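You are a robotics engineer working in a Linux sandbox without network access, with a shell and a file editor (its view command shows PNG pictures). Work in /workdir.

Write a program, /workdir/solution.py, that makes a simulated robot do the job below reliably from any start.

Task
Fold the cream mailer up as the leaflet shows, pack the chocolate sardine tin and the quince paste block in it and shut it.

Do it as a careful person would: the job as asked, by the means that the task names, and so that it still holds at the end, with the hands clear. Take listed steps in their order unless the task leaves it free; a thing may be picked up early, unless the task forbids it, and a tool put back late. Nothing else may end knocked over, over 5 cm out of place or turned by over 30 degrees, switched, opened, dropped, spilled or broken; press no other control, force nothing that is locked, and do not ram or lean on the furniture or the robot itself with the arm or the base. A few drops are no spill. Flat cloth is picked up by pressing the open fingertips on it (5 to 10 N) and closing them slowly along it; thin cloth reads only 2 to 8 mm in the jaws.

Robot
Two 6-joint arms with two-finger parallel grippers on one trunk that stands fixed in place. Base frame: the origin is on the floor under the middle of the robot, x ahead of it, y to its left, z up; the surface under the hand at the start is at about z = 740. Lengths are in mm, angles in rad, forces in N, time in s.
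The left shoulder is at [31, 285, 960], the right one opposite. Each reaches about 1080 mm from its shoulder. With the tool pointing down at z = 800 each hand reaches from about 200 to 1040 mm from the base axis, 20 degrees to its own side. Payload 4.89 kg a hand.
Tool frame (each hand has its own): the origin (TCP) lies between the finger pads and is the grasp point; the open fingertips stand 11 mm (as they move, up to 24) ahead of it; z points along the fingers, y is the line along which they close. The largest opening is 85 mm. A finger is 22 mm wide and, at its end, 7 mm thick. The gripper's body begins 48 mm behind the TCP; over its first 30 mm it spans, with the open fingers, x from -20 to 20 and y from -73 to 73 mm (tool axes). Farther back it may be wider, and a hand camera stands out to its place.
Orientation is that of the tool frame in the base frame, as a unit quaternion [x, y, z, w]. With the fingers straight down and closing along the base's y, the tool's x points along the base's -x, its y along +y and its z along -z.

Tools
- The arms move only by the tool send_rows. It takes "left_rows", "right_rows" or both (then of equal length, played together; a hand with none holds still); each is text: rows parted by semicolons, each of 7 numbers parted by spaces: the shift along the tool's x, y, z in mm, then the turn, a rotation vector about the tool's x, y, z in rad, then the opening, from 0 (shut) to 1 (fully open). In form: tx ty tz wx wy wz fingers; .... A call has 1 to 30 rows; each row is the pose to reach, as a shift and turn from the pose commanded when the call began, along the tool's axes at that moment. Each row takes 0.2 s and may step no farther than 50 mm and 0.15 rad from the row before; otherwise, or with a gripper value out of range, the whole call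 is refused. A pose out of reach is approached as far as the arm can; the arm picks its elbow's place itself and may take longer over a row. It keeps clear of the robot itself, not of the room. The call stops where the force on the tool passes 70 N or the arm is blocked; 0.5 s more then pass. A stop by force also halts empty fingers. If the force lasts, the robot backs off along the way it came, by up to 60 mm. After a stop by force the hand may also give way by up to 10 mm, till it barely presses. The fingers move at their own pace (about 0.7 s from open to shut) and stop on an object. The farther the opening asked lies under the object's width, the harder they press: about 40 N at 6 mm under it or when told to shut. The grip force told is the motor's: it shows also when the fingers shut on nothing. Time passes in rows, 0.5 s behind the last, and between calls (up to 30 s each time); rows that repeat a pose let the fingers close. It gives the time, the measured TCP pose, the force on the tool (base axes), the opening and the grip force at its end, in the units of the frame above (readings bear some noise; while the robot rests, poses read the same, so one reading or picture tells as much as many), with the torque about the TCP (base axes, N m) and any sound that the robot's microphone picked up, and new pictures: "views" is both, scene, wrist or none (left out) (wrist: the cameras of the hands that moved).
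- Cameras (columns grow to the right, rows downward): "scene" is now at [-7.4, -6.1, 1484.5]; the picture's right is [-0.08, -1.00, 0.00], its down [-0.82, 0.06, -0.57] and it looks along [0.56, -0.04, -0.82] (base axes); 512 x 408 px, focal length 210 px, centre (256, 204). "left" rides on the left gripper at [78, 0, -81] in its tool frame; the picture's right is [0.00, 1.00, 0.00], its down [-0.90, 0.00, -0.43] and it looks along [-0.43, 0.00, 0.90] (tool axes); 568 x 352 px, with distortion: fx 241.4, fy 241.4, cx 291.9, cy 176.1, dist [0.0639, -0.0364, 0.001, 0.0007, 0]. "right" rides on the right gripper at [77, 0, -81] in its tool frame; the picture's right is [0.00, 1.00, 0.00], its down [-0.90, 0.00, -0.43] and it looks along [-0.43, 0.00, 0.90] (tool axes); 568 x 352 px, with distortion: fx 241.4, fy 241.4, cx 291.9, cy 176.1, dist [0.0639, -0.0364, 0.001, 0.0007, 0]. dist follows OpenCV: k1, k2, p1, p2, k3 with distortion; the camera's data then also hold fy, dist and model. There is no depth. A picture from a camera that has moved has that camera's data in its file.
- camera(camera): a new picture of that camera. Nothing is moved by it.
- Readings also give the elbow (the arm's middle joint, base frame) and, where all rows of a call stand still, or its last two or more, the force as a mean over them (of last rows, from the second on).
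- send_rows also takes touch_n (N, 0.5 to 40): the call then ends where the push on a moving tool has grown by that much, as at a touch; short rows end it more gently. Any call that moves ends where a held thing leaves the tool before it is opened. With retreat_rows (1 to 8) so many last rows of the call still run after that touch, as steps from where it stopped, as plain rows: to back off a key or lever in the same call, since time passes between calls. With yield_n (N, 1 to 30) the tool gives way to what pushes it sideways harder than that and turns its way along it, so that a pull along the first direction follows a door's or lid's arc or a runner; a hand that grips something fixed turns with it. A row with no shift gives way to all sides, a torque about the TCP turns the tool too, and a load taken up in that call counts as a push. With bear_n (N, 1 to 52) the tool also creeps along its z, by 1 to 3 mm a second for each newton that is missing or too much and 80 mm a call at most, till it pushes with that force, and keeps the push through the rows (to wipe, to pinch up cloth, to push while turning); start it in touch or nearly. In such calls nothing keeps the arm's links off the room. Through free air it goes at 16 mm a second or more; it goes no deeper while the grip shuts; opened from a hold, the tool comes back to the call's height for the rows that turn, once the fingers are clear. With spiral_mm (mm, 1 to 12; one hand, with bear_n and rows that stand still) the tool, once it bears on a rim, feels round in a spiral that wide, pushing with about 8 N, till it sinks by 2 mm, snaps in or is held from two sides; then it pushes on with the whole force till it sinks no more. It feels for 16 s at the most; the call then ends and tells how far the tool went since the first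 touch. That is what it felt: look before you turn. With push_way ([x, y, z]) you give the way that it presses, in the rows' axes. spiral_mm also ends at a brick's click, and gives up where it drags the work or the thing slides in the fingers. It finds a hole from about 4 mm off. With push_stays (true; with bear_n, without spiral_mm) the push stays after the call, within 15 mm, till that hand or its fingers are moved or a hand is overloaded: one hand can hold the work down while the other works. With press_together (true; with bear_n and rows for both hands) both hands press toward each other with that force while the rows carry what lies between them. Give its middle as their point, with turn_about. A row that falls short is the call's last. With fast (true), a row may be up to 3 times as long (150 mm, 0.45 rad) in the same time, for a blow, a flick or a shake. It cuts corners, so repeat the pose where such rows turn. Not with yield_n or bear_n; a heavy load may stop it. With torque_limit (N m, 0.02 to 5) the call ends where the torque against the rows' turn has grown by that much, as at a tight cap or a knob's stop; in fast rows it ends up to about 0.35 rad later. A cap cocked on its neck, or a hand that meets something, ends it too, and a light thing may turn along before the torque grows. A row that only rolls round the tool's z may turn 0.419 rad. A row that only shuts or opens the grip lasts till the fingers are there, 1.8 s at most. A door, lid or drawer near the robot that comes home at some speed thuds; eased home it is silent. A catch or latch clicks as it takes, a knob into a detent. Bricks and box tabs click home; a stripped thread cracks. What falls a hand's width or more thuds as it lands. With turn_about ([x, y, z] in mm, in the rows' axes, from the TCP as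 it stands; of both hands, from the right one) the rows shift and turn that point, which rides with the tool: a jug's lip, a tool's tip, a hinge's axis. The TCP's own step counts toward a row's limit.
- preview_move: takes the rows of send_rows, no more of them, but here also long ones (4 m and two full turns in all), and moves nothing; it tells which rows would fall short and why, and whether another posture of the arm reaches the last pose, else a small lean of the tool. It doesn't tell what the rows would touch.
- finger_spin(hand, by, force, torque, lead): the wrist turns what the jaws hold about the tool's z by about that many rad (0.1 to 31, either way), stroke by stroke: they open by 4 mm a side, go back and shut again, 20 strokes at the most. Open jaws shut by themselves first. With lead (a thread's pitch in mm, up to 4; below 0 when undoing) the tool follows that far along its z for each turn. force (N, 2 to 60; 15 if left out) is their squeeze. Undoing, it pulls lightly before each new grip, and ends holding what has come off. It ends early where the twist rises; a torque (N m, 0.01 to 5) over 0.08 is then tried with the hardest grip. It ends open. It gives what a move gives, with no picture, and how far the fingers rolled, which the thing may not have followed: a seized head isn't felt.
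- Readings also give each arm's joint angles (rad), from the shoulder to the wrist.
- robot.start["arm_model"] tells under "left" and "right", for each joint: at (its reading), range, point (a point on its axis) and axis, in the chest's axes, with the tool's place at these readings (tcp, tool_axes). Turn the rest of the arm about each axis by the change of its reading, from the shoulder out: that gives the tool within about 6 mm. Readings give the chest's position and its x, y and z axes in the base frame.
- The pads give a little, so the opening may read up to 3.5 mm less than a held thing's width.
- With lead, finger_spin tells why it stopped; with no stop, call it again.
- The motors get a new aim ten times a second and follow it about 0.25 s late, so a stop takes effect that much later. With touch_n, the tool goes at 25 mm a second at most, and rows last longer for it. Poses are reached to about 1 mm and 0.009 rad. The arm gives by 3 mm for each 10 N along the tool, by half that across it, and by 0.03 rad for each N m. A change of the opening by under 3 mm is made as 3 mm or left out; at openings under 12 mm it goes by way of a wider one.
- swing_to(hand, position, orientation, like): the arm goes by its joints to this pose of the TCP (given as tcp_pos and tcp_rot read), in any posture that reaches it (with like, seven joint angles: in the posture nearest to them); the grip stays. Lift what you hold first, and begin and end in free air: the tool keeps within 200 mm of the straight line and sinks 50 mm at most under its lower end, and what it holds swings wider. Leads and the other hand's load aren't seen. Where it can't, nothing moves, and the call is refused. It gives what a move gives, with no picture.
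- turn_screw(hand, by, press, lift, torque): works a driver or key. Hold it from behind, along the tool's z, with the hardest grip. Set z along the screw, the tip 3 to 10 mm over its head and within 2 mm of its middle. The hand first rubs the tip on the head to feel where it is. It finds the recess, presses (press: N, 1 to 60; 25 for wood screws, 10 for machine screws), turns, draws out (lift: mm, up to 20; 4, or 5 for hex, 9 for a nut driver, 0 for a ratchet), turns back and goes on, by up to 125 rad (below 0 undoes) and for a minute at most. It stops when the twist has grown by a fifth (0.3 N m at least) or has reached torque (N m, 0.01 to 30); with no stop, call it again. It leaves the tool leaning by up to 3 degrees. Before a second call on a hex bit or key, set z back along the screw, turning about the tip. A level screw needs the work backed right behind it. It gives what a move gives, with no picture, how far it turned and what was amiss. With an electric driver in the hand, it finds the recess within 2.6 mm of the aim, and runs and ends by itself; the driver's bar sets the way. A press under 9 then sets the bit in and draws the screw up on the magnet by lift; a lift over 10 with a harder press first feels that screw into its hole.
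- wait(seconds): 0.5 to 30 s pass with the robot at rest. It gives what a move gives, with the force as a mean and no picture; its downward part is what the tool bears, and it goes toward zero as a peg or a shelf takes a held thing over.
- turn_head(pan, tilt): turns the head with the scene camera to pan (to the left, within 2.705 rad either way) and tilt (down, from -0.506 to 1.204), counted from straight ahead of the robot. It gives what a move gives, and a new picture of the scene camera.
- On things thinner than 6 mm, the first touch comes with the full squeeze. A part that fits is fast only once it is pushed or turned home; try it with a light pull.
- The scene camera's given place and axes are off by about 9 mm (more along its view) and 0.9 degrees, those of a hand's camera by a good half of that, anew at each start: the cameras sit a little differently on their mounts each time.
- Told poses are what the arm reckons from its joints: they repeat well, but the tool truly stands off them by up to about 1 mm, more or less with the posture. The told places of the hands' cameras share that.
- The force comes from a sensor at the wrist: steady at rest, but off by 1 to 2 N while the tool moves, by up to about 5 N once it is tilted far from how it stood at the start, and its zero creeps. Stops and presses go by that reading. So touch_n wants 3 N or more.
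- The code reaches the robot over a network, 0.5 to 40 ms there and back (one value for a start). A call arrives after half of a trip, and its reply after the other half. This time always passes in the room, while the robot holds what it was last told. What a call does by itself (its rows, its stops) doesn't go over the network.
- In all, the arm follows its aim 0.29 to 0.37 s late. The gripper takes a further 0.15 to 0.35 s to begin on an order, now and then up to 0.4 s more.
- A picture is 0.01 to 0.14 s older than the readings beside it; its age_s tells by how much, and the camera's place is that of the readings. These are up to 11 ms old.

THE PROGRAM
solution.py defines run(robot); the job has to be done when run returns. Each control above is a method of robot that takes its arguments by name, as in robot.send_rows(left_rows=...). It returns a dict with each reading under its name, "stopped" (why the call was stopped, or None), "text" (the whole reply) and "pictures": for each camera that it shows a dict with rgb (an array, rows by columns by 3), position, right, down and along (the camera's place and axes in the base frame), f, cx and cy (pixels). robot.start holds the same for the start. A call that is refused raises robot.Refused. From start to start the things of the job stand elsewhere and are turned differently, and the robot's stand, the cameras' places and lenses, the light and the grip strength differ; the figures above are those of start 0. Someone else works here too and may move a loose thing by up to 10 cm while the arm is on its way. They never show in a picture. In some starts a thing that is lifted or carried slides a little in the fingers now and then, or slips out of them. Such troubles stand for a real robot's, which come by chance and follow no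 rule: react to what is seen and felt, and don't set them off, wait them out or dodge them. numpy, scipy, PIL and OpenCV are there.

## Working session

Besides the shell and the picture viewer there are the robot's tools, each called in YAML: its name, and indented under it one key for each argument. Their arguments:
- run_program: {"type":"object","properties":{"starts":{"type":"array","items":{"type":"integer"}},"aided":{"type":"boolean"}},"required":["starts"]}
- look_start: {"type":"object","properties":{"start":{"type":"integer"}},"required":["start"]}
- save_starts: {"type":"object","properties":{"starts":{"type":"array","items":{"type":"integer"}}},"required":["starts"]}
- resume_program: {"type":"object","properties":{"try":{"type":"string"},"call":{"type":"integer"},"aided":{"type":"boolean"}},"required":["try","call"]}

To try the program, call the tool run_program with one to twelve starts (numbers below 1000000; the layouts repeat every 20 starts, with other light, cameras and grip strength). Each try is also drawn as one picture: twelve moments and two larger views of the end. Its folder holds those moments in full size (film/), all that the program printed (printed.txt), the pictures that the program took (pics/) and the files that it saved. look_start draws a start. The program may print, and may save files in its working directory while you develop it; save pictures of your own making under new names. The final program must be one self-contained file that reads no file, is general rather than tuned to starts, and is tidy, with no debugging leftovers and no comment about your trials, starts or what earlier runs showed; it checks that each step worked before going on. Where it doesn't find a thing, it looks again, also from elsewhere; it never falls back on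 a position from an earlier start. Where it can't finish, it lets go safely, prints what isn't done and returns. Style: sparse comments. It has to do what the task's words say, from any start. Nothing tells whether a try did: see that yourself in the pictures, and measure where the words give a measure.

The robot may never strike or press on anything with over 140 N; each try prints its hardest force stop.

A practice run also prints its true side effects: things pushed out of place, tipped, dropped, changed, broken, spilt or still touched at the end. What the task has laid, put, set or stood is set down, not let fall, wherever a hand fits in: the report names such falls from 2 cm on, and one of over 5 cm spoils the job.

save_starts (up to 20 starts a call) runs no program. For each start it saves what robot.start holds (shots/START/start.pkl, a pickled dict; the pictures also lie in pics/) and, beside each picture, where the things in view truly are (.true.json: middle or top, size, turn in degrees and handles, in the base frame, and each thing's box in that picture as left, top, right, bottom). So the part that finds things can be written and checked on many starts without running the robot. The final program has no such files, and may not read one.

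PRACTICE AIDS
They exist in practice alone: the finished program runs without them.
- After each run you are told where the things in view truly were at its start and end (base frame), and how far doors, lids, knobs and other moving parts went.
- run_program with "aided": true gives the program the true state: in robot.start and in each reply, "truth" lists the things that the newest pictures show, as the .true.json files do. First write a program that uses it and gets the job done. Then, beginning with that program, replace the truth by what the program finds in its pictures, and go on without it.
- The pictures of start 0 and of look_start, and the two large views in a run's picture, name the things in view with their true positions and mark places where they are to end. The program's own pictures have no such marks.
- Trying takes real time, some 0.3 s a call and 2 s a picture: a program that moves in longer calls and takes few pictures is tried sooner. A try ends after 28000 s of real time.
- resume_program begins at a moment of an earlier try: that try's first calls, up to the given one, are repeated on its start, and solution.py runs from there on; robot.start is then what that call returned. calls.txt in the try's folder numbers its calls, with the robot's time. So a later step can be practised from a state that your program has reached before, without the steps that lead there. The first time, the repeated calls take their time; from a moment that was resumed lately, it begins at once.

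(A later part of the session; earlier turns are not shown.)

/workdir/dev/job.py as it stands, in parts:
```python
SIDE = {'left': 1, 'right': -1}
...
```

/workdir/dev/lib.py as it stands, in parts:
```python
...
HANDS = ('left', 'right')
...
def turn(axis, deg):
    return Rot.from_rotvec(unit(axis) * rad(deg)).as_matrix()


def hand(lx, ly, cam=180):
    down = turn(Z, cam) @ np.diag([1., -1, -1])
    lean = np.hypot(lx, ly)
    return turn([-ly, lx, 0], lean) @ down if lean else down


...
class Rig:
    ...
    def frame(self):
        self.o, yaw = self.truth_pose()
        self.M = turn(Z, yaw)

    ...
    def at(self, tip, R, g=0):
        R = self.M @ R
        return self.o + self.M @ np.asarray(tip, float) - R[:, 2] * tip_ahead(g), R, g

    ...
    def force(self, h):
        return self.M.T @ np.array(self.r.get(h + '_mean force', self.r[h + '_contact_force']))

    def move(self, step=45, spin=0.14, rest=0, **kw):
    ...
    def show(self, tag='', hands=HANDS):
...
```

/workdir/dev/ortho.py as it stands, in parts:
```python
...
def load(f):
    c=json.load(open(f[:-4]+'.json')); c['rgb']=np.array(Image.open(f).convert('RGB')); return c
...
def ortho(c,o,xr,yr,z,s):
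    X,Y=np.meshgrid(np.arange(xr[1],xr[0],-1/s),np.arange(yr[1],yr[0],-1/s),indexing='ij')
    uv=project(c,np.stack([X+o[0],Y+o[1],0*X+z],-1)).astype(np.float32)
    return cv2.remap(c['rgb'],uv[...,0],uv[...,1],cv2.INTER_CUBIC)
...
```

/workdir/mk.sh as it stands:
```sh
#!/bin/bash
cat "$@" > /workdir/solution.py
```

```bash
cd /workdir; cat dev/geo.py; cat dev/replay.py; cat dev/g1.py
```

```text
import numpy as np, pickle, json, cv2
from scipy.spatial.transform import Rotation as Rot
rad=np.radians
def unit(v):
    v=np.asarray(v,float); return v/np.linalg.norm(v)
def axes(z,x):
    z=unit(z); x=unit(np.asarray(x,float)-z*np.dot(x,z)); return np.c_[x,np.cross(z,x),z]
def turn(axis,deg): return Rot.from_rotvec(unit(axis)*rad(deg)).as_matrix()
def tip_ahead(g): return 11+0.92*(np.sqrt(57.15**2-(42.5*g-4.9)**2)-43)
def hand(lx,ly,cam):
    "tool whose wrist leans lx deg toward +x and ly deg toward +y; camera toward azimuth cam"
    a=np.hypot(lx,ly)
    R=axes([0,0,-1],[np.cos(rad(cam)),np.sin(rad(cam)),0])
    return R if a==0 else turn([-ly,lx,0],a)@R
def rect(x0,x1,y0,y1): return [(x0,y0),(x1,y0),(x1,y1),(x0,y1)]
PAN={'base':(None,None,None,rect(-59,59,-93,93)),'front':('base',(-59,0),(-1,0),rect(-128,-59,-90,90)),'back':('base',(59,0),(1,0),rect(59,128,-90,90)),
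 'lid':('back',(128,0),(1,0),rect(128,242.5,-82.5,82.5)),'tuck':('lid',(242.5,0),(1,0),[(242.5,-77),(285,-77),(299,-71),(305,-57),(305,57),(299,71),(285,77),(242.5,77)])}
for s,n in((1,'L'),(-1,'R')):
    f=lambda P,k=1:[(k*x,s*y) for x,y in P]
    ear=[(62,90),(126,90),(124,119),(109,144.5),(62,144.5)]
    PAN['fe'+n]=('front',(0,90*s),(0,s),f(ear,-1)); PAN['be'+n]=('back',(0,90*s),(0,s),f(ear))
    PAN['wing'+n]=('lid',(0,82.5*s),(0,s),f([(130,82.5),(233,82.5),(213,141),(178,141),(155,128),(140,112),(132,96)]))
    PAN['out'+n]=('base',(0,93*s),(0,s),f(rect(-60.5,60.5,93,162))); PAN['top'+n]=('out'+n,(0,162*s),(0,s),f(rect(-56.5,56.5,162,169)))
    PAN['in'+n]=('top'+n,(0,169*s),(0,s),f([(-56.5,169),(56.5,169),(53.3,235),(-53.3,235)]))
def frames(A):
    F={}
    for n,(par,h,d,_) in PAN.items():
        if par is None: F[n]=(np.eye(3),np.zeros(3)); continue
        R=turn([d[1],-d[0],0],A.get(n,0)); h=np.array([*h,1.5]); P,t=F[par]
        F[n]=(P@R,t+P@(h-R@h))
    return F
GR={}
for n,(_,_,_,poly) in PAN.items():
    poly=np.array(poly,np.float32); pts=[]
    for a,b in zip(poly,np.roll(poly,1,0)):
        k=int(np.linalg.norm(a-b)/3)+2; pts+=list(a+(b-a)*np.linspace(0,1,k)[:,None])
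    lo,hi=poly.min(0),poly.max(0)
    pts+=[(x,y) for x in np.arange(lo[0],hi[0],7) for y in np.arange(lo[1],hi[1],7) if cv2.pointPolygonTest(poly,(float(x),float(y)),False)>0]
    GR[n]=np.c_[np.array(pts),np.full(len(pts),1.5)]
def cloud(A):
    return {n:GR[n]@R.T+t for n,(R,t) in frames(A).items()}
def sbox(q,lo,hi):
    lo,hi=np.array(lo,float),np.array(hi,float); d=np.abs(q-(lo+hi)/2)-(hi-lo)/2
    return np.linalg.norm(np.maximum(d,0),axis=1)+np.minimum(d.max(1),0)
def slink(q,a,b,r,hx):
    a,b=np.array(a,float),np.array(b,float); p=q[:,1:]-a; t=np.clip(p@(b-a)/((b-a)@(b-a)),0,1)
    d=np.c_[np.linalg.norm(p-t[:,None]*(b-a),axis=1)-r,np.abs(q[:,0])-hx]
    return np.linalg.norm(np.maximum(d,0),axis=1)+np.minimum(d.max(1),0)
def gsd(P,tip,R,g,pads=True):
    "signed distance of points to the hand, by part"
    q=(P-tip)@R; q[:,2]*=-1; q[:,1]=np.abs(q[:,1]); w=42.5*g; e=23.8-tip_ahead(g); yk=57+11*g; hk=88+4*g
    d={'link':np.minimum.reduce([sbox(q,(-13,w,42),(13,w+28,54)),slink(q,(w+25,48),(yk,hk),7,13),slink(q,(yk,hk),(30,107-e),7,13),slink(q,(w+7,44),(13,100-e),6,20)]),
       'body':np.minimum(sbox(q,(-25,-38,88-e),(25,38,130-e)),np.maximum(np.hypot(q[:,0],q[:,1])-38,np.maximum(122-e-q[:,2],q[:,2]-320))),
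       'box':sbox(q,(-57,-18,110-e),(-30,18,147-e)),
       'cam':np.minimum(sbox(q,(65,-21,113-e),(100,21,143-e)),sbox(q,(35,-8,133-e),(70,8,160-e)))}
    if pads: d['pad']=np.minimum(sbox(q,(-11,w,0),(11,w+6.5,38)),sbox(q,(-8,w,7),(8,w+13,42)))
    return d
def clear(A,tip,R,g=0,touch=(),skip=()):
    best=(1e9,'')
    for n,P in cloud(A).items():
        if n in skip: continue
        for k,d in gsd(P,np.array(tip,float),R,g,n not in touch).items():
            best=min(best,(d.min()-1.5,n+'/'+k))
    return best
def hand_points(tip,R,g):
    w=42.5*g; e=23.8-tip_ahead(g); yk=57+11*g; hk=88+4*g; Q=[]
    for s in(1,-1):
        for x in(-1,1):
            for (a,b,hx) in (((w+6,0),(w+13,38),11),((w+30,46),(yk+6,hk),13),((yk+6,hk),(37,125),13),((w+7,44),(13,100),20)):
                Q+=[(x*hx,s*(a[0]+(b[0]-a[0])*t),a[1]+(b[1]-a[1])*t) for t in np.linspace(0,1,6)]
        Q+=[(x,s*21,h-e) for x in(65,82,100) for h in(113,128,143)]+[(-57,s*18,h-e) for h in(110,128,147)]
    Q+=[(38*np.cos(a),38*np.sin(a),h) for a in np.arange(0,6.28,.52) for h in range(122,321,22)]
    Q=np.array(Q); Q[:,2]*=-1
    return Q@R.T+tip
def hands_clear(a,b):
    return min(min(d.min() for d in gsd(hand_points(*a),np.array(b[0],float),b[1],b[2]).values()),min(d.min() for d in gsd(hand_points(*b),np.array(a[0],float),a[1],a[2]).values()))
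AM=pickle.load(open('/workdir/shots/0/start.pkl','rb'))['arm_model']
J=[0,1,3,4,5,6]
class Arm:
    def __init__(s,h):
        m=AM[h]; s.h=h; s.at=np.array(m['at'])[J]; s.rng=np.array(m['range'])[J]; s.pt=np.array(m['point'])[J]+[0,0,960]; s.ax=np.array(m['axis'])[J]; s.ax/=np.linalg.norm(s.ax,axis=1)[:,None]
        s.tcp=np.array(m['tcp'])+[0,0,960]; s.R0=np.array(m['tool_axes']).T
        s.K=[np.array([[0,-a[2],a[1]],[a[2],0,-a[0]],[-a[1],a[0],0]]) for a in s.ax]
    def fk(s,q):
        R=np.eye(3); t=np.zeros(3); P=[];A=[]
        for p,a,K,d in zip(s.pt,s.ax,s.K,q-s.at):
            P.append(R@p+t); A.append(R@a); Q=np.eye(3)+np.sin(d)*K+(1-np.cos(d))*K@K; t=t+R@(p-Q@p); R=R@Q
        return R@s.tcp+t,R@s.R0,np.array(P),np.array(A)
    def ik(s,p,R,q):
        q=q.copy()
        for _ in range(40):
            t,Q,P,A=s.fk(q); e=np.r_[p-t,300*Rot.from_matrix(R@Q.T).as_rotvec()]
            if np.abs(e).max()<.05: break
            Jm=np.vstack([np.cross(A,t-P).T,300*A.T]); d=np.linalg.solve(Jm.T@Jm+25*np.eye(6),Jm.T@e); q+=d*min(1,.3/np.abs(d).max())
        return q,np.abs(e).max()
    def caps(s,q):
        t,R,P,A=s.fk(q); z=R[:,2]; w=t-242*z; sh=P[1]; side=unit((sh-P[0])*[1,1,0]); el=P[2]
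        u=unit(w-P[4])
        return {'base':(P[0]-[0,0,160],P[0]+[0,0,20],62),'sho':(P[0],sh+side*20,62),'upper':(sh,el+side*131,55),'elbow':(el,el+side*150,60),'fore':(el,P[3],42),
                'w1':(P[3]-side*15,P[4],41),'w2':(P[4]-u*15,w,41),'w3':(w-z*15,t-100*z,40),'cam':(t-105*z+R[:,0]*40,t-105*z+R[:,0]*82,24),'grip':(t-68*z+R[:,1]*45,t-68*z-R[:,1]*45,22)}
def segd(a,b,c,d):
    t=np.linspace(0,1,14)[:,None]; P=a+(b-a)*t; k=np.clip((P-c)@(d-c)/((d-c)@(d-c)),0,1)[:,None]
    return np.linalg.norm(P-c-k*(d-c),axis=1).min()
ARMS={h:Arm(h) for h in('left','right')}
def arm_report(h,q):
    a=ARMS[h]; C=a.caps(q); out={}
    out['joint']=min((min(q[i]-a.rng[i,0],a.rng[i,1]-q[i])*200,'q%d'%i) for i in range(6))
    out['sing']=min((abs(np.sin(q[4]))*200-30,'wrist'),((q[2]-.25)*200,'stretch'))
    out['self']=min((segd(*C[m][:2],*C[n][:2])-C[m][2]-C[n][2],m+'-'+n) for m,ns in(('base',('w1','w2','w3','cam','grip')),('sho',('w1','w2','w3','cam','grip')),('upper',('w1','w2','w3','cam','grip')),('fore',('w3','cam','grip'))) for n in ns)
    t=np.linspace(0,1,8)[:,None]
    out['plat']=min((sbox(C[n][0]+(C[n][1]-C[n][0])*t,(-130,-550,740),(150,550,797.5)).min()-C[n][2],n) for n in('fore','w1','w2','w3','cam','grip'))
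    out['table']=min((min(C[n][0][2],C[n][1][2])-C[n][2]-770,n) for n in('fore','w1','w2'))
    return out,C
def pair(CL,CR):
    return min((segd(*a[:2],*b[:2])-a[2]-b[2],m+'-'+n) for m,a in CL.items() if m not in('base','sho') for n,b in CR.items() if n not in('base','sho'))
LAY=[]
for i in range(20):
    for t in json.load(open(f'/workdir/shots/{i}/pics/000_scene.true.json'))['things']:
        if t['name']=='cream mailer': LAY.append((t['centre'][0],t['centre'][1],t['yaw']+90))
def reach(h,lay,tip,R,g=0,q=None):
    M=turn([0,0,1],lay[2]); Rw=M@R; p=np.array([lay[0],lay[1],740])+M@np.array(tip,float)-Rw[:,2]*tip_ahead(g); a=ARMS[h]
    if q is not None: return a.ik(p,Rw,q)
    q=a.at.copy(); t,Q,_,_=a.fk(q); w=Rot.from_matrix(Q.T@Rw).as_rotvec()
    for k in(.33,.66,1): q,e=a.ik(t+(p-t)*k,Q@Rot.from_rotvec(w*k).as_matrix(),q)
    return q,e
def survey(name,lays=None,**poses):
    worst={}
    for i,lay in enumerate(lays or LAY):
        C={}
        for h,p in poses.items():
            q,e=reach(h,lay,*p); r,C[h]=arm_report(h,q)
            t=np.linspace(0,1,8)[:,None]
            def leaf(P):
                d=P[:,[0,2]]-[lay[0]+308,740]; u=np.array([.589,.808]); k=np.clip(d@u,0,328)
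                return (np.linalg.norm(d-k[:,None]*u,axis=1)*np.where((d@[-.808,.589]<0)&(d[:,1]<265),-1,1)).min()
            r['leaf']=min((leaf(C[h][n][0]+(C[h][n][1]-C[h][n][0])*t)-C[h][n][2],n) for n in('fore','w1','w2','w3','cam','grip'))
            if e>1: r={'ik':(-e,'')}
            for k,v in r.items(): worst.setdefault(h[0].upper()+k,[]).append((*v,i))
        if len(C)==2: worst.setdefault('pair',[]).append((*pair(C['left'],C['right']),i))
    print(name,' '.join('%s=%.0f(%s@%d,n%d)'%(k,*min(v),sum(x[0]<20 for x in v)) for k,v in worst.items() if min(v)[0]<45))
if __name__=='__main__':
    print(len(LAY))
    q=np.array([0.213,0.003,2.786,2.901,1.602,0.265]); print(ARMS['left'].fk(q)[0]); r,CL=arm_report('left',q); print(r)
    r,CR=arm_report('right',np.array([0.651,1.025,1.04,1.693,1.012,0.572])); print(r,pair(CL,CR))
"replay.py run [first last]: arm clearances of a run's commanded rows over all layouts"
import sys; sys.path.insert(0,'/workdir/dev')
from geo import *
T=np.loadtxt(sys.argv[1]+'/trace.txt')
a,b=(int(sys.argv[2]),int(sys.argv[3])) if len(sys.argv)>3 else (0,9999)
keep=[]
for r in T:
    if a<=r[0]<=b and (not keep or np.abs((r-keep[-1])[1:]*np.tile([1,1,1,200,200,200,0],2)).max()>22): keep.append(r)
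bad={}
t=np.linspace(0,1,8)[:,None]
for i,lay in enumerate(LAY):
    q={'left':None,'right':None}; old={}; C={}
    def leaf(P):
        d=P[:,[0,2]]-[lay[0]+308,740]; u=np.array([.589,.808]); k=np.clip(d@u,0,328)
        return (np.linalg.norm(d-k[:,None]*u,axis=1)*np.where((d@[-.808,.589]<0)&(d[:,1]<265),-1,1)).min()
    for r in keep:
        for h,v in(('left',r[1:8]),('right',r[8:15])):
            if h in old and np.abs(old[h]-v).max()<1e-3: continue
            old[h]=v
            q[h],e=reach(h,lay,v[:3],Rot.from_rotvec(v[3:6]).as_matrix(),v[6],q[h]); rep,C[h]=arm_report(h,q[h])
            rep['leaf']=min((leaf(C[h][n][0]+(C[h][n][1]-C[h][n][0])*t)-C[h][n][2],n) for n in('fore','w1','w2','w3','cam','grip'))
            if e>1: rep={'ik':(-e,'')}
            for k,x in rep.items():
                if x[0]<(38 if k=='self' else 20): bad.setdefault((int(r[0]),h[0].upper()+k),[]).append((x[0],x[1],i))
        x=pair(C['left'],C['right'])
        if x[0]<38 and x[1] not in('grip-grip',): bad.setdefault((int(r[0]),'pair'),[]).append((*x,i))
for (n,k),v in sorted(bad.items()): print('#%d %s=%.0f(%s@%d) n=%s'%(n,k,*min(v),sorted({x[2] for x in v})))
import sys; sys.path.insert(0,'dev')
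from geo import *
def on(H,u,n,a,r,R,gap=0):
    d=np.array(u)*np.cos(rad(a))+np.array(n)*np.sin(rad(a)); m=-np.array(u)*np.sin(rad(a))+np.array(n)*np.cos(rad(a))
    return np.array(H)+r*d-(1.5+gap+11*abs(m@R[:,0])+6.5*abs(m@R[:,1]))*m
def c(name,A,L=None,R=None,touch=(),skip=()):
    s=name
    if L: s+=' L%.0f %s'%clear(A,*L,touch=touch,skip=skip)
    if R: s+=' R%.0f %s'%clear(A,*R,touch=touch,skip=skip)
    if L and R: s+=' LR%.0f'%hands_clear(L,R)
    survey(s+' |',**{k:v for k,v in(('left',L),('right',R)) if v})
if __name__=='__main__':
  for HL in (((15,25,9),hand(25,20,180),0),((15,25,9),hand(25,20,90),0)):
    for cam in (-90,180):
      c('lift',{},HL,((-135,-35,0),hand(0,0,cam),0),touch=('base','front'))
      for lean in((-25,0),(-25,-15)):
        R=hand(*lean,cam)
        c('under',{'front':17},HL,((-128,-35,8),R,0),touch=('base','front'))
        c('over',{'front':135},HL,(on((-59,-35,1.5),(-1,0,0),(0,0,1),135,52,R),R,0),touch=('base','front'))
      print()
```

```bash
cd /workdir; time python3 dev/replay.py runs/027_start4; ls runs/027_start4 runs/027_start4/pics; cat runs/027_start4/printed.txt
```

```text
#1 Rik=-169(@11) n=[2, 7, 9, 10, 11]
#1 Rjoint=-389(q2@9) n=[7, 9, 10, 11]
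#1 Rsing=-432(stretch@9) n=[2, 7, 9, 10, 11]
#1 Rtable=-188(fore@9) n=[7, 9, 10, 11]
#3 Rjoint=-389(q2@9) n=[7, 9, 10, 11]
#3 Rsing=-432(stretch@9) n=[7, 9, 10, 11]
#3 Rtable=-199(fore@9) n=[7, 9, 10, 11]
#4 Rjoint=-389(q2@9) n=[7, 9, 10, 11]
#4 Rsing=-432(stretch@9) n=[7, 9, 10, 11]
#4 Rtable=-201(fore@9) n=[7, 9, 10, 11]
#14 pair=27(upper-w3@8) n=[8]
#15 Lleaf=3(grip@8) n=[0, 4, 6, 8, 12, 13, 15, 16, 18, 19]
#15 pair=35(upper-w3@8) n=[8]
#16 Lleaf=3(grip@8) n=[0, 4, 6, 8, 12, 13, 15, 16, 18, 19]
#16 Rjoint=-400(q2@9) n=[7, 9, 10, 11]
#16 Rsing=-443(stretch@9) n=[7, 9, 10, 11]
#16 Rtable=-188(fore@9) n=[7, 9, 10, 11]
#17 Rjoint=-415(q2@9) n=[7, 9, 10, 11]
#17 Rsing=-458(stretch@9) n=[7, 9, 10, 11]
#17 Rtable=-183(fore@9) n=[7, 9, 10, 11]
#17 pair=1(upper-w3@12) n=[8, 12, 15]
#19 Rjoint=-415(q2@9) n=[7, 9, 10, 11]
#19 Rsing=-458(stretch@9) n=[7, 9, 10, 11]
#19 Rtable=-197(fore@9) n=[7, 9, 10, 11]
#20 Lik=-2(@8) n=[8]
#20 Lleaf=-4(grip@8) n=[0, 1, 4, 6, 8, 12, 13, 15, 16, 18, 19]
#20 Rjoint=-415(q2@9) n=[7, 9, 10, 11]
#20 Rsing=-458(stretch@9) n=[7, 9, 10, 11]
#20 Rtable=-198(fore@9) n=[7, 9, 10, 11]
#20 pair=-18(upper-w3@8) n=[0, 8, 12, 15]
#21 Lik=-29(@8) n=[7, 8, 16, 19]
#21 Ljoint=-150(q2@7) n=[0, 7, 8]
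#21 Lleaf=2(w3@15) n=[0, 1, 4, 6, 13, 15, 17, 18]
#21 Lsing=-193(stretch@7) n=[0, 7, 8, 15, 16, 19]
#21 pair=-37(upper-w3@15) n=[0, 6, 8, 12, 15, 16, 18, 19]
#22 Lik=-29(@8) n=[7, 8, 16, 19]
#22 Ljoint=-174(q2@19) n=[0, 7, 8, 19]
#22 Lleaf=-14(grip@16) n=[0, 1, 4, 6, 7, 12, 13, 15, 16, 17, 18, 19]
#22 Lsing=-217(stretch@19) n=[0, 7, 8, 15, 16, 19]
#22 pair=-37(upper-w3@15) n=[0, 6, 8, 12, 15, 16, 18, 19]
#23 Ljoint=-205(q2@19) n=[7, 19]
#23 Lsing=-248(stretch@19) n=[7, 19]
#23 Rjoint=-421(q2@9) n=[7, 9, 10, 11]
#23 Rsing=-464(stretch@9) n=[7, 9, 10, 11]
#23 Rtable=-177(fore@9) n=[7, 9, 10, 11]
#23 pair=-30(upper-grip@19) n=[0, 6, 8, 12, 15, 16, 18, 19]
#24 Ljoint=-369(q2@19) n=[7, 19]
#24 Lsing=-412(stretch@19) n=[7, 19]
#24 Ltable=-133(fore@7) n=[7, 19]
#24 Rjoint=-416(q2@9) n=[7, 9, 10, 11]
#24 Rsing=-459(stretch@9) n=[7, 9, 10, 11]
#24 Rtable=-134(fore@9) n=[7, 9, 10, 11]
#24 pair=-35(upper-grip@19) n=[0, 6, 8, 12, 15, 16, 18, 19]
#27 Ljoint=-370(q2@19) n=[7, 19]
#27 Lsing=-413(stretch@19) n=[7, 19]
#27 Ltable=-146(fore@19) n=[7, 19]
#27 Rjoint=-424(q2@9) n=[7, 9, 10, 11]
#27 Rsing=-467(stretch@9) n=[7, 9, 10, 11]
#27 Rtable=-175(fore@9) n=[7, 9, 10, 11]
#27 pair=31(upper-cam@19) n=[19]
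#35 Rjoint=-421(q2@9) n=[7, 9, 10, 11]
#35 Rsing=-464(stretch@9) n=[7, 9, 10, 11]
#35 Rtable=-175(fore@9) n=[7, 9, 10, 11]
#36 Rjoint=-438(q2@9) n=[7, 9, 10, 11]
#36 Rsing=-481(stretch@9) n=[7, 9, 10, 11]
#36 Rtable=-192(fore@9) n=[7, 9, 10, 11]
#36 pair=37(upper-w3@12) n=[12]
#38 Rjoint=-438(q2@9) n=[7, 9, 10, 11]
#38 Rsing=-481(stretch@9) n=[7, 9, 10, 11]
#38 Rtable=-192(fore@9) n=[7, 9, 10, 11]
#38 pair=37(upper-w3@12) n=[12]
#39 Ljoint=-359(q2@19) n=[7, 19]
#39 Lself=37(fore-cam@19) n=[19]
#39 Lsing=-402(stretch@19) n=[7, 19]
#39 Ltable=-121(fore@7) n=[7, 19]
#39 Rjoint=-436(q2@9) n=[7, 9, 10, 11]
#39 Rsing=-480(stretch@9) n=[7, 9, 10, 11]
#39 Rtable=-167(fore@9) n=[7, 9, 10, 11]
#39 pair=-26(upper-w2@12) n=[0, 6, 8, 12, 15, 18, 19]
#40 Ljoint=-211(q2@19) n=[7, 19]
#40 Lleaf=-3(grip@8) n=[0, 1, 4, 6, 8, 12, 13, 15, 16, 18, 19]
#40 Lsing=-254(stretch@19) n=[7, 19]
#40 Ltable=13(fore@19) n=[7, 19]
#40 Rjoint=-417(q2@9) n=[7, 9, 10, 11]
#40 Rsing=-460(stretch@9) n=[7, 9, 10, 11]
#40 Rtable=-188(fore@9) n=[7, 9, 10, 11]
#40 pair=-50(elbow-grip@19) n=[0, 6, 7, 8, 12, 15, 16, 18, 19]
#42 Rjoint=-389(q2@9) n=[7, 9, 10, 11]
#42 Rsing=-432(stretch@9) n=[7, 9, 10, 11]
#42 Rtable=-199(fore@9) n=[7, 9, 10, 11]
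#42 pair=-61(elbow-grip@19) n=[7, 19]
#43 Ljoint=-216(q2@19) n=[7, 8, 19]
#43 Lleaf=2(grip@8) n=[0, 1, 4, 6, 8, 12, 13, 15, 16, 18, 19]
#43 Lsing=-259(stretch@19) n=[7, 8, 19]
#43 Ltable=-19(fore@19) n=[7, 19]
#43 Rjoint=-389(q2@9) n=[7, 9, 10, 11]
#43 Rsing=-432(stretch@9) n=[7, 9, 10, 11]
#43 Rtable=-201(fore@9) n=[7, 9, 10, 11]
#43 pair=-59(elbow-grip@19) n=[0, 7, 8, 12, 15, 19]
#44 Lik=-26(@8) n=[7, 8, 19]
#44 Ljoint=-206(q2@19) n=[7, 8, 16, 19]
#44 Lleaf=3(w3@15) n=[0, 1, 4, 6, 13, 15, 16, 18]
#44 Lself=37(fore-cam@19) n=[19]
#44 Lsing=-249(stretch@19) n=[0, 7, 8, 16, 19]
#44 pair=-66(elbow-w3@8) n=[0, 7, 8, 12, 15, 16, 19]
#45 Ljoint=-209(q2@19) n=[7, 8, 19]
#45 Lsing=-252(stretch@19) n=[7, 8, 19]
#45 pair=-75(elbow-w3@8) n=[7, 8, 19]
#46 Ljoint=-217(q2@19) n=[7, 8, 19]
#46 Lsing=-260(stretch@19) n=[7, 8, 19]
#46 Ltable=-10(fore@19) n=[7, 8, 19]
#46 pair=-73(elbow-w3@8) n=[7, 8, 19]
#47 Ljoint=-242(q2@19) n=[7, 8, 19]
#47 Lsing=-285(stretch@19) n=[7, 8, 19]
#47 Ltable=-37(fore@19) n=[7, 8, 19]
#47 pair=-54(upper-cam@8) n=[7, 8, 19]
#48 Ljoint=-266(q2@19) n=[7, 8, 19]
#48 Lsing=-309(stretch@19) n=[7, 8, 19]
#48 Ltable=-61(fore@19) n=[7, 8, 19]
#48 pair=-35(upper-cam@8) n=[7, 8, 19]
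#50 Ljoint=-242(q2@19) n=[7, 8, 19]
#50 Lsing=-285(stretch@19) n=[7, 8, 19]
#50 Ltable=-37(fore@19) n=[7, 8, 19]
#50 pair=-61(upper-cam@8) n=[7, 8, 19]
#51 Ljoint=-340(q2@7) n=[7, 8, 19]
#51 Lsing=-383(stretch@7) n=[7, 8, 19]
#51 Ltable=14(fore@7) n=[7]
#51 pair=-85(elbow-w3@8) n=[7, 8, 15, 19]
#52 Rjoint=-416(q2@9) n=[7, 9, 10, 11]
#52 Rsing=-459(stretch@9) n=[7, 9, 10, 11]
#52 Rtable=-189(fore@9) n=[7, 9, 10, 11]
#52 pair=34(elbow-grip@8) n=[8]
runs/027_start4:
calls.txt
film
film.png
log.txt
pics
printed.txt
solution.py
trace.txt

runs/027_start4/pics:
000_left.json
000_left.png
000_right.json
000_right.png
000_scene.json
000_scene.png
063_left.json
063_left.png
063_scene.json
063_scene.png
066_left.json
066_left.png
066_scene.json
066_scene.png
067_left.json
067_left.png
067_scene.json
067_scene.png
068_right.json
068_right.png
068_scene.json
068_scene.png
floor 0.1 1.3/-0 0.5/-0 0.0/0 0.6/1 0.4/4 0.3/5 0.3/5 0.3/7
#14 26s broke L[195.1 99.6 92.4] F[4.3 2.2 0.7] M[0.0 0.1 0.2] t0 bw=9 lwing=4 l=43
#15 28s rest L[254.6 104.2 30.1] F[0.2 -1.0 0.7] M[0.0 0.1 0.2] t0 lwing=1 l=12
#20 35s scoop L[223.7 99.5 38.6] F[0.8 -0.3 -0.4] M[-1.7 -1.2 0.2] t1 bw=2 fw=1 lwing=1 l=21
#21 38s tilted L[117.3 99.4 207.5] F[1.6 -0.9 -0.5] R[-88.0 -0.1 4.3] F[-2.9 -7.8 33.0] M[-10.9 -1.3 0.2] t33 bw=11 fw=33 lwing=1 low=3 l=32 row=3
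#22 41s down L[235.0 109.4 110.1] F[0.4 -0.5 0.0] M[-1.7 -1.2 0.2] t4 fw=4 low=1 l=17 row=1
#23 43s rest L[235.3 110.3 109.7] F[-0.2 -0.2 0.1] M[-3.6 -2.6 0.8] t0 bw=-1 fw=10 l=15
#26 49s hold L[15.2 -0.0 7.2] F[-8.7 0.5 45.2] R[-147.3 -29.9 60.6] F[0.2 -0.1 0.0] M[0.0 0.0 0.0] t0 fw=10 l=15
#34 57s felt R[-136.9 -29.9 3.9] F[-7.9 0.0 1.1] M[0.2 0.0 -0.0] t0 fw=10 l=15
rest 20.64269389107998
#35 58s under R[-114.4 -30.1 27.8] F[-6.7 0.2 0.7] M[2.8 0.2 0.6] t0 fw=43 l=15
#36 62s over L[17.5 1.2 7.2] F[-3.1 3.2 43.0] R[-22.8 -29.6 42.0] F[-2.9 0.6 3.1] M[2.8 0.2 0.6] t0 fw=135 lfe=-1 l=15 rfe=-1
#38 71s rest R[-87.4 -30.6 48.4] F[0.2 0.3 0.1] M[2.8 0.2 0.6] t0 fw=79 lfe=-1 l=15 rfe=-1
#42 79s hold L[254.7 104.8 20.4] F[0.3 -0.7 0.8] R[-4.6 20.3 6.1] F[-3.6 -8.8 40.0] M[-0.0 0.2 -0.1] t0 fw=79 lfe=-1 l=15 rfe=-1
#43 82s scoop L[222.1 99.5 37.1] F[1.4 -0.8 -0.5] M[-0.0 0.2 -0.1] t0 bw=4 fw=79 lfe=-1 l=24 rfe=-1
#44 85s up L[92.1 99.8 147.9] F[2.1 -1.6 0.5] M[0.2 0.2 -0.3] t0 bw=56 fw=79 lfe=-1 lwing=2 l=40 rfe=-1
#45 87s down L[88.0 45.4 102.6] F[3.1 0.2 2.1] M[0.2 0.2 -0.3] t0 bw=64 fw=79 lfe=-1 lwing=1 l=36 rfe=-1
#46 89s down L[78.4 30.2 52.7] F[3.8 -0.9 -0.2] R[-4.5 20.4 6.1] F[-4.0 -8.8 40.5] M[0.2 0.2 -0.3] t0 bw=76 fw=79 lfe=-1 lwing=1 l=19 rfe=-1
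#47 90s mid L[47.6 30.3 52.0] F[7.3 -2.0 -1.3] R[-4.6 20.5 6.1] F[-4.1 -8.3 39.7] M[0.2 0.2 -0.3] t0 bw=106 fw=79 lfe=-1 lwing=1 l=9 rfe=-1
#48 92s over L[27.6 30.2 42.2] F[11.9 0.1 6.5] R[-4.6 20.4 6.2] F[-4.9 -8.6 39.5] M[-0.0 0.3 -0.1] t0 bw=131 fw=79 lfe=-1 lwing=1 l=-36
#50 101s rest L[96.8 29.8 39.2] F[0.1 -1.0 0.0] R[-4.6 20.6 6.1] F[-3.8 -7.3 39.8] M[-0.0 0.4 -0.1] t0 bw=73 fw=79 lfe=-1 lwing=1 l=-16
#51 104s off L[111.5 239.7 190.1] F[0.6 -0.6 0.1] R[-4.5 20.6 6.1] F[-3.9 -7.5 39.7] M[-0.0 0.6 -0.1] t0 bw=70 fw=79 lfe=-1 lwing=1 l=-16
#52 107s off L[111.8 240.0 189.7] F[0.5 -0.7 0.0] R[-30.7 -209.8 189.9] F[0.2 0.3 -0.3] M[-2.4 -1.3 0.1] t0 lwing=1 l=-16 rfe=-1
real 177.91237592697144
real	0m7.663s
user	0m7.704s
sys	0m0.072s
```

View /workdir/start0/pics/000_scene.png

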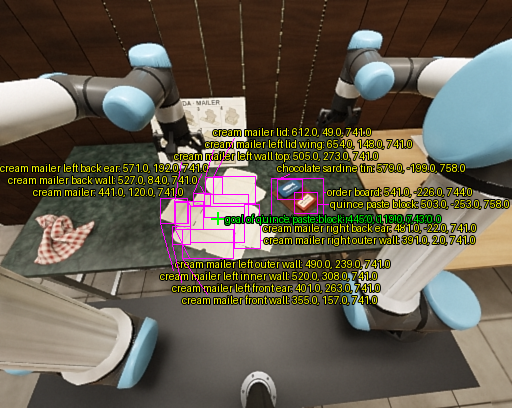

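```bash
cd /workdir
python3 - <<'E'
import json
for i in range(20):
    T={t['name']:t for t in json.load(open(f'shots/{i}/pics/000_scene.true.json'))['things']}
    if i==0: print(list(T))
    m=T['cream mailer']; s='%2d M(%3.0f,%3.0f) yaw %3.0f'%(i,*m['centre'][:2],m['yaw']+90)
    for n,t in T.items():
        if not n.startswith('cream') and not n.startswith('goal'): s+=' | %s (%.0f,%.0f) %.0f'%(n[:6],t['centre'][0]-m['centre'][0],t['centre'][1]-m['centre'][1],t.get('yaw',0))
    print(s)
E
cat dev/ortho.py
```

```text
['cream mailer', 'chocolate sardine tin', 'cream mailer inside', 'quince paste block', 'cream mailer left back ear', 'cream mailer left outer wall', 'cream mailer left wall top', 'cream mailer back wall', 'order board', 'cream mailer left inner wall', 'cream mailer left lid wing', 'cream mailer left front ear', 'cream mailer lid', 'cream mailer front wall', 'cream mailer right back ear', 'cream mailer right outer wall']
 0 M(441,120) yaw -23 | chocol (138,-319) -58 | quince (62,-373) -51 | order  (100,-346) -54
 1 M(444,214) yaw   3 | chocol (139,-344) -12 | quince (127,-437) -5 | order  (133,-391) -8 | leafle (419,-45) -89
 2 M(450, 80) yaw  26 | chocol (86,-430) -93 | quince (-8,-432) -86 | leafle (405,-6) -90 | order  (39,-431) -89
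 3 M(403,107) yaw  12 | chocol (41,-421) 149 | quince (84,-337) 156 | order  (63,-379) 153 | leafle (404,15) -88
 4 M(367,135) yaw  -6 | chocol (37,-404) -128 | quince (-41,-352) -121 | leafle (435,-18) -90
 5 M(371,122) yaw  15 | chocol (90,-434) 158 | quince (119,-345) 165 | leafle (440,25) -88
 6 M(435,224) yaw -10 | chocol (52,-418) 34 | quince (110,-492) 41 | order  (81,-455) 38 | leafle (432,-46) -90
 7 M(559,164) yaw  10 | chocol (116,-393) -169 | quince (92,-302) -162 | order  (104,-348) -165
 8 M(511,194) yaw -16 | chocol (-58,-408) 117 | quince (23,-360) 124 | order  (-18,-384) 121 | leafle (406,34) -90
 9 M(478,121) yaw  17 | chocol (3,-388) 157 | quince (33,-299) 164 | order  (18,-344) 161 | leafle (434,58) -88
10 M(426,219) yaw  20 | chocol (144,-292) 35 | quince (204,-364) 42 | order  (174,-328) 39 | leafle (439,63) -90
11 M(551,276) yaw  26 | chocol (132,-438) -130 | quince (56,-382) -123 | order  (94,-410) -126
12 M(451,231) yaw -36 | chocol (58,-331) -54 | quince (-14,-392) -47 | order  (22,-362) -50
13 M(391,104) yaw   0 | chocol (-1,-355) -11 | quince (-11,-448) -4 | order  (-6,-401) -7 | leafle (420,-21) -91
14 M(460,132) yaw  15 | chocol (141,-381) -117 | quince (54,-345) -110 | leafle (407,46) -90 | order  (98,-363) -113
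15 M(502,290) yaw -12 | chocol (88,-470) 130 | quince (156,-405) 137 | order  (122,-437) 134 | leafle (413,-21) -89
16 M(489,164) yaw -12 | chocol (116,-324) -88 | quince (23,-333) -81 | order  (69,-329) -84
17 M(451,115) yaw   5 | chocol (32,-330) -43 | quince (-27,-403) -36 | order  (2,-367) -39 | leafle (404,75) -88
18 M(386,123) yaw -25 | chocol (101,-442) -155 | quince (55,-360) -148 | leafle (425,-2) -88 | order  (78,-401) -151
19 M(516,211) yaw  -6 | chocol (46,-449) 108 | quince (133,-414) 115 | order  (89,-432) 112
import json,numpy as np,cv2,sys
from PIL import Image
def load(f):
    c=json.load(open(f[:-4]+'.json')); c['rgb']=np.array(Image.open(f).convert('RGB')); return c
def project(c,P):
    d=np.asarray(P,float)-np.array(c['position']); z=d@np.array(c['along']); x=d@np.array(c['right'])/z; y=d@np.array(c['down'])/z
    k=c.get('dist',[0]*5)
    r2=x*x+y*y; s=1+k[0]*r2+k[1]*r2*r2+k[4]*r2**3
    xd=x*s+2*k[2]*x*y+k[3]*(r2+2*x*x); yd=y*s+k[2]*(r2+2*y*y)+2*k[3]*x*y
    return np.stack([c['cx']+c['f']*xd,c['cy']+c.get('fy',c['f'])*yd],-1)
def ortho(c,o,xr,yr,z,s):
    X,Y=np.meshgrid(np.arange(xr[1],xr[0],-1/s),np.arange(yr[1],yr[0],-1/s),indexing='ij')
    uv=project(c,np.stack([X+o[0],Y+o[1],0*X+z],-1)).astype(np.float32)
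    return cv2.remap(c['rgb'],uv[...,0],uv[...,1],cv2.INTER_CUBIC)
if __name__=='__main__':
    s=3
    a=ortho(load('runs/002_start13/pics/010_left.png'),(391,104),(-140,60),(-260,260),742.5,s)
    b=ortho(load('runs/002_start13/pics/008_left.png'),(391,104),(60,320),(-260,260),742.5,s)
    im=np.ascontiguousarray(np.vstack([b,a]))
    for x in range(-140,321,20):
        r=int((320-x)*s); cv2.line(im,(0,r),(1560,r),(255,0,0),1) if x%100==0 else cv2.line(im,(0,r),(1560,r),(120,120,255),1); cv2.putText(im,str(x),(2,r-2),0,.45,(255,255,0))
    for y in range(-260,261,20):
        r=int((260-y)*s); cv2.line(im,(r,0),(r,1400),(255,0,0) if y%100==0 else (120,120,255),1); cv2.putText(im,str(y),(r+2,12),0,.45,(255,255,0))
    Image.fromarray(im).save('/tmp/a.png')
```

```bash
cd /workdir; python3 - <<'E'
import sys; sys.path.insert(0,'dev')
from ortho import *
ims=[]
for i in range(20):
    c=load(f'shots/{i}/pics/000_scene.png')
    im=np.ascontiguousarray(ortho(c,(0,0),(150,950),(-450,650),740,0.36))
    for x in (300,500,700): cv2.line(im,(0,int((950-x)*.36)),(12,int((950-x)*.36)),(255,0,0),1)
    cv2.putText(im,str(i),(14,14),0,.5,(255,255,0))
    ims.append(im)
Image.fromarray(np.vstack([np.hstack(ims[r*4:r*4+4]) for r in range(5)])).save('/tmp/a.png')
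E
```

```text
(no output)
```

View /tmp/a.png

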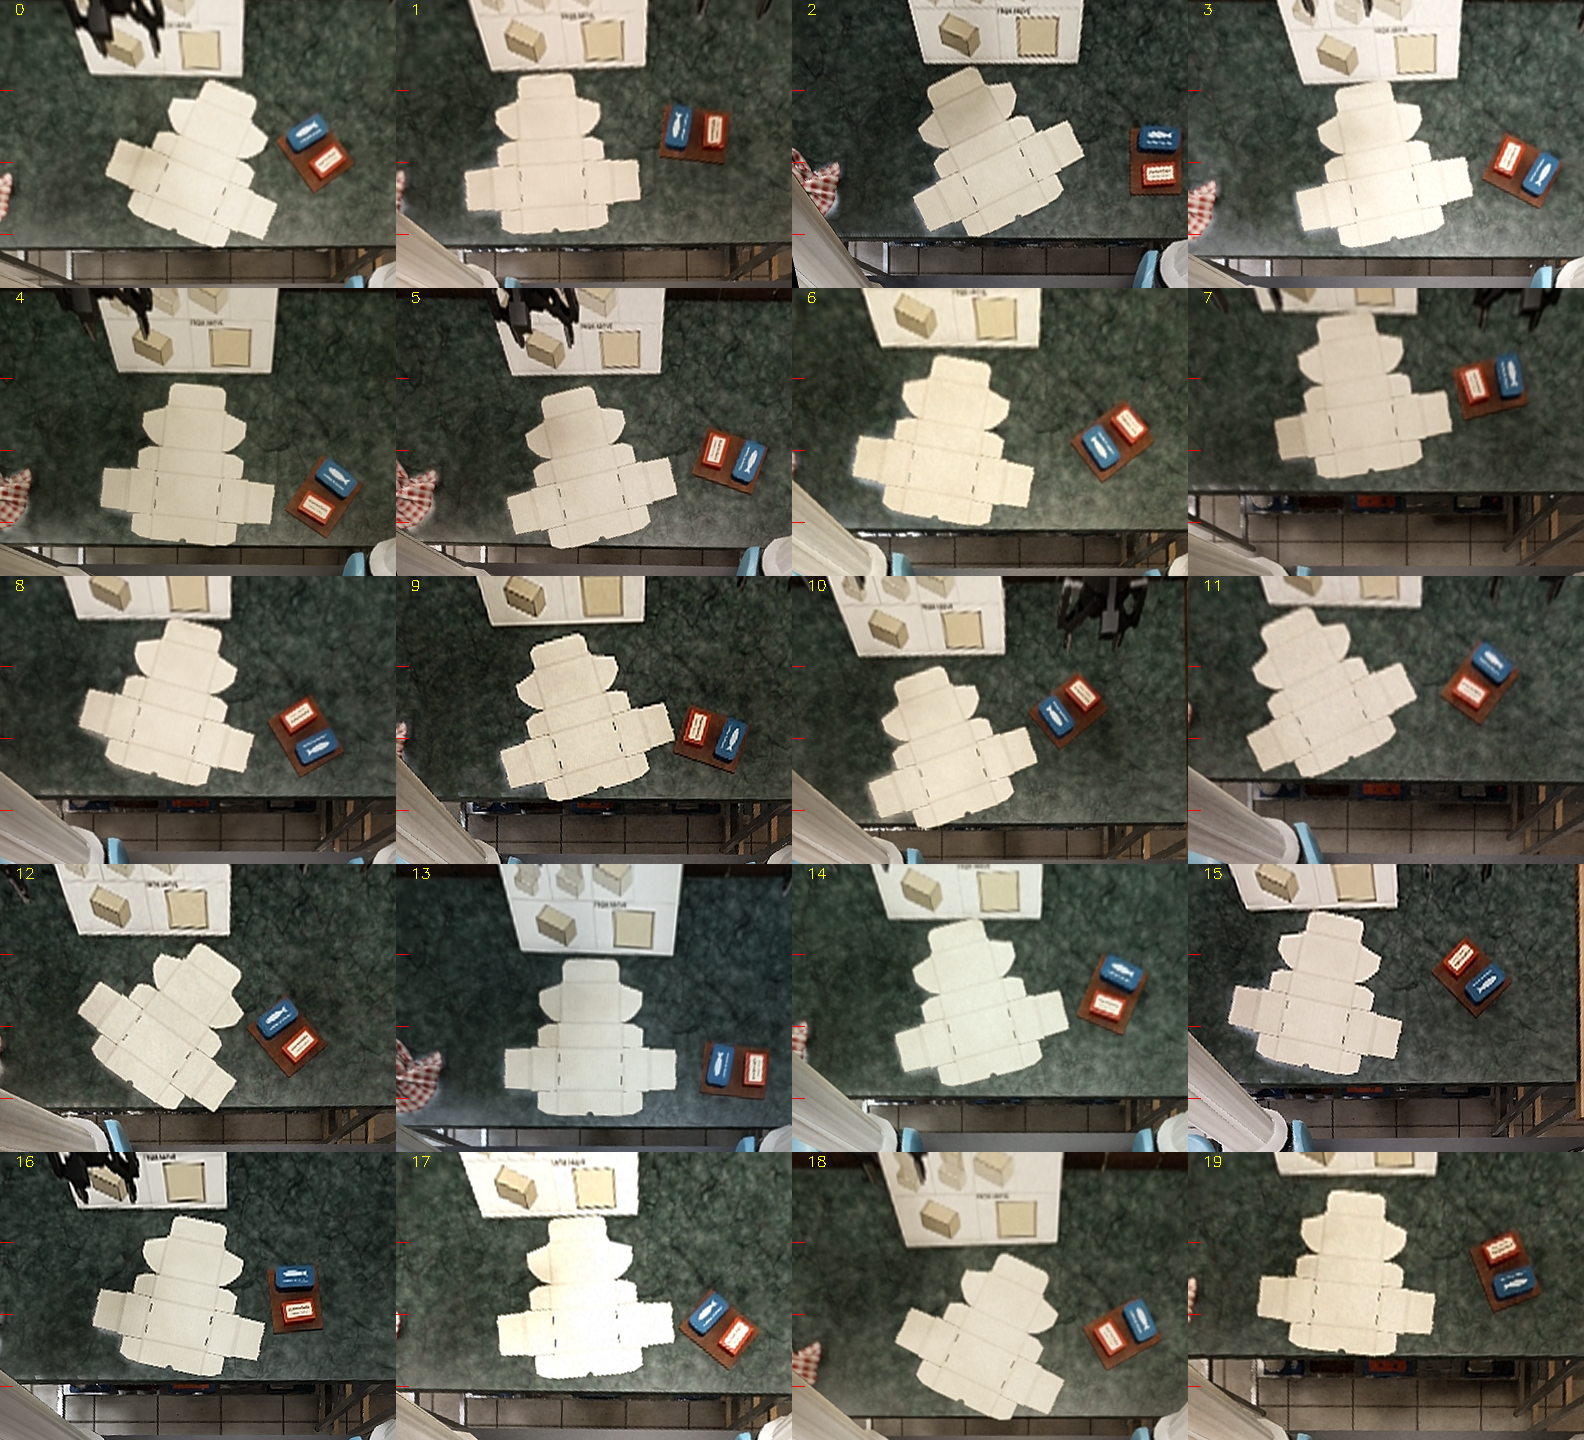

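```bash
cd /workdir
cat > dev/e9.py <<'E'


def run(robot):
    b = Rig(robot); b.frame()
    x0 = b.o[0]
    edge = {451: 261, 559: 380}[round(x0)]
    spot = {h: np.array([20, 125 * SIDE[h], 0.]) for h in HANDS}
    Rw = {h: hand(0, 12 * SIDE[h], 180) for h in HANDS}
    def pose(h, z):
        return b.at(spot[h] + z * Z, b.M.T @ Rw[h])
    b.move(**{h: [pose(h, 120), pose(h, 14)] for h in HANDS}, rest=2)
    zero = {h: b.force(h)[2] for h in HANDS}
    z = {h: 2.0 for h in HANDS}
    for _ in range(3):
        b.move(**{h: pose(h, z[h]) for h in HANDS}, step=5, rest=2); b.show('press')
        for h in HANDS:
            z[h] -= (7 - b.force(h)[2] + zero[h]) / 3
    o0, yaw0 = b.o.copy(), np.degrees(np.arctan2(b.M[1, 0], b.M[0, 0]))
    o1 = np.array([edge + 90, o0[1] + 20, 740])
    for seg in range(4):
        paths = {h: [] for h in HANDS}
        for k in np.linspace(seg / 4, (seg + 1) / 4, 5)[1:]:
            b.o, b.M = o0 + (o1 - o0) * k, turn(Z, yaw0 * (1 - k))
            for h in HANDS:
                paths[h].append(pose(h, z[h]))
        b.move(**paths, rest=2); b.show('drag')
    b.move(**{h: pose(h, 100) for h in HANDS}, views='both'); b.show('off')
E
./mk.sh dev/lib.py dev/job.py dev/e9.py
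```

```text
(no output)
```

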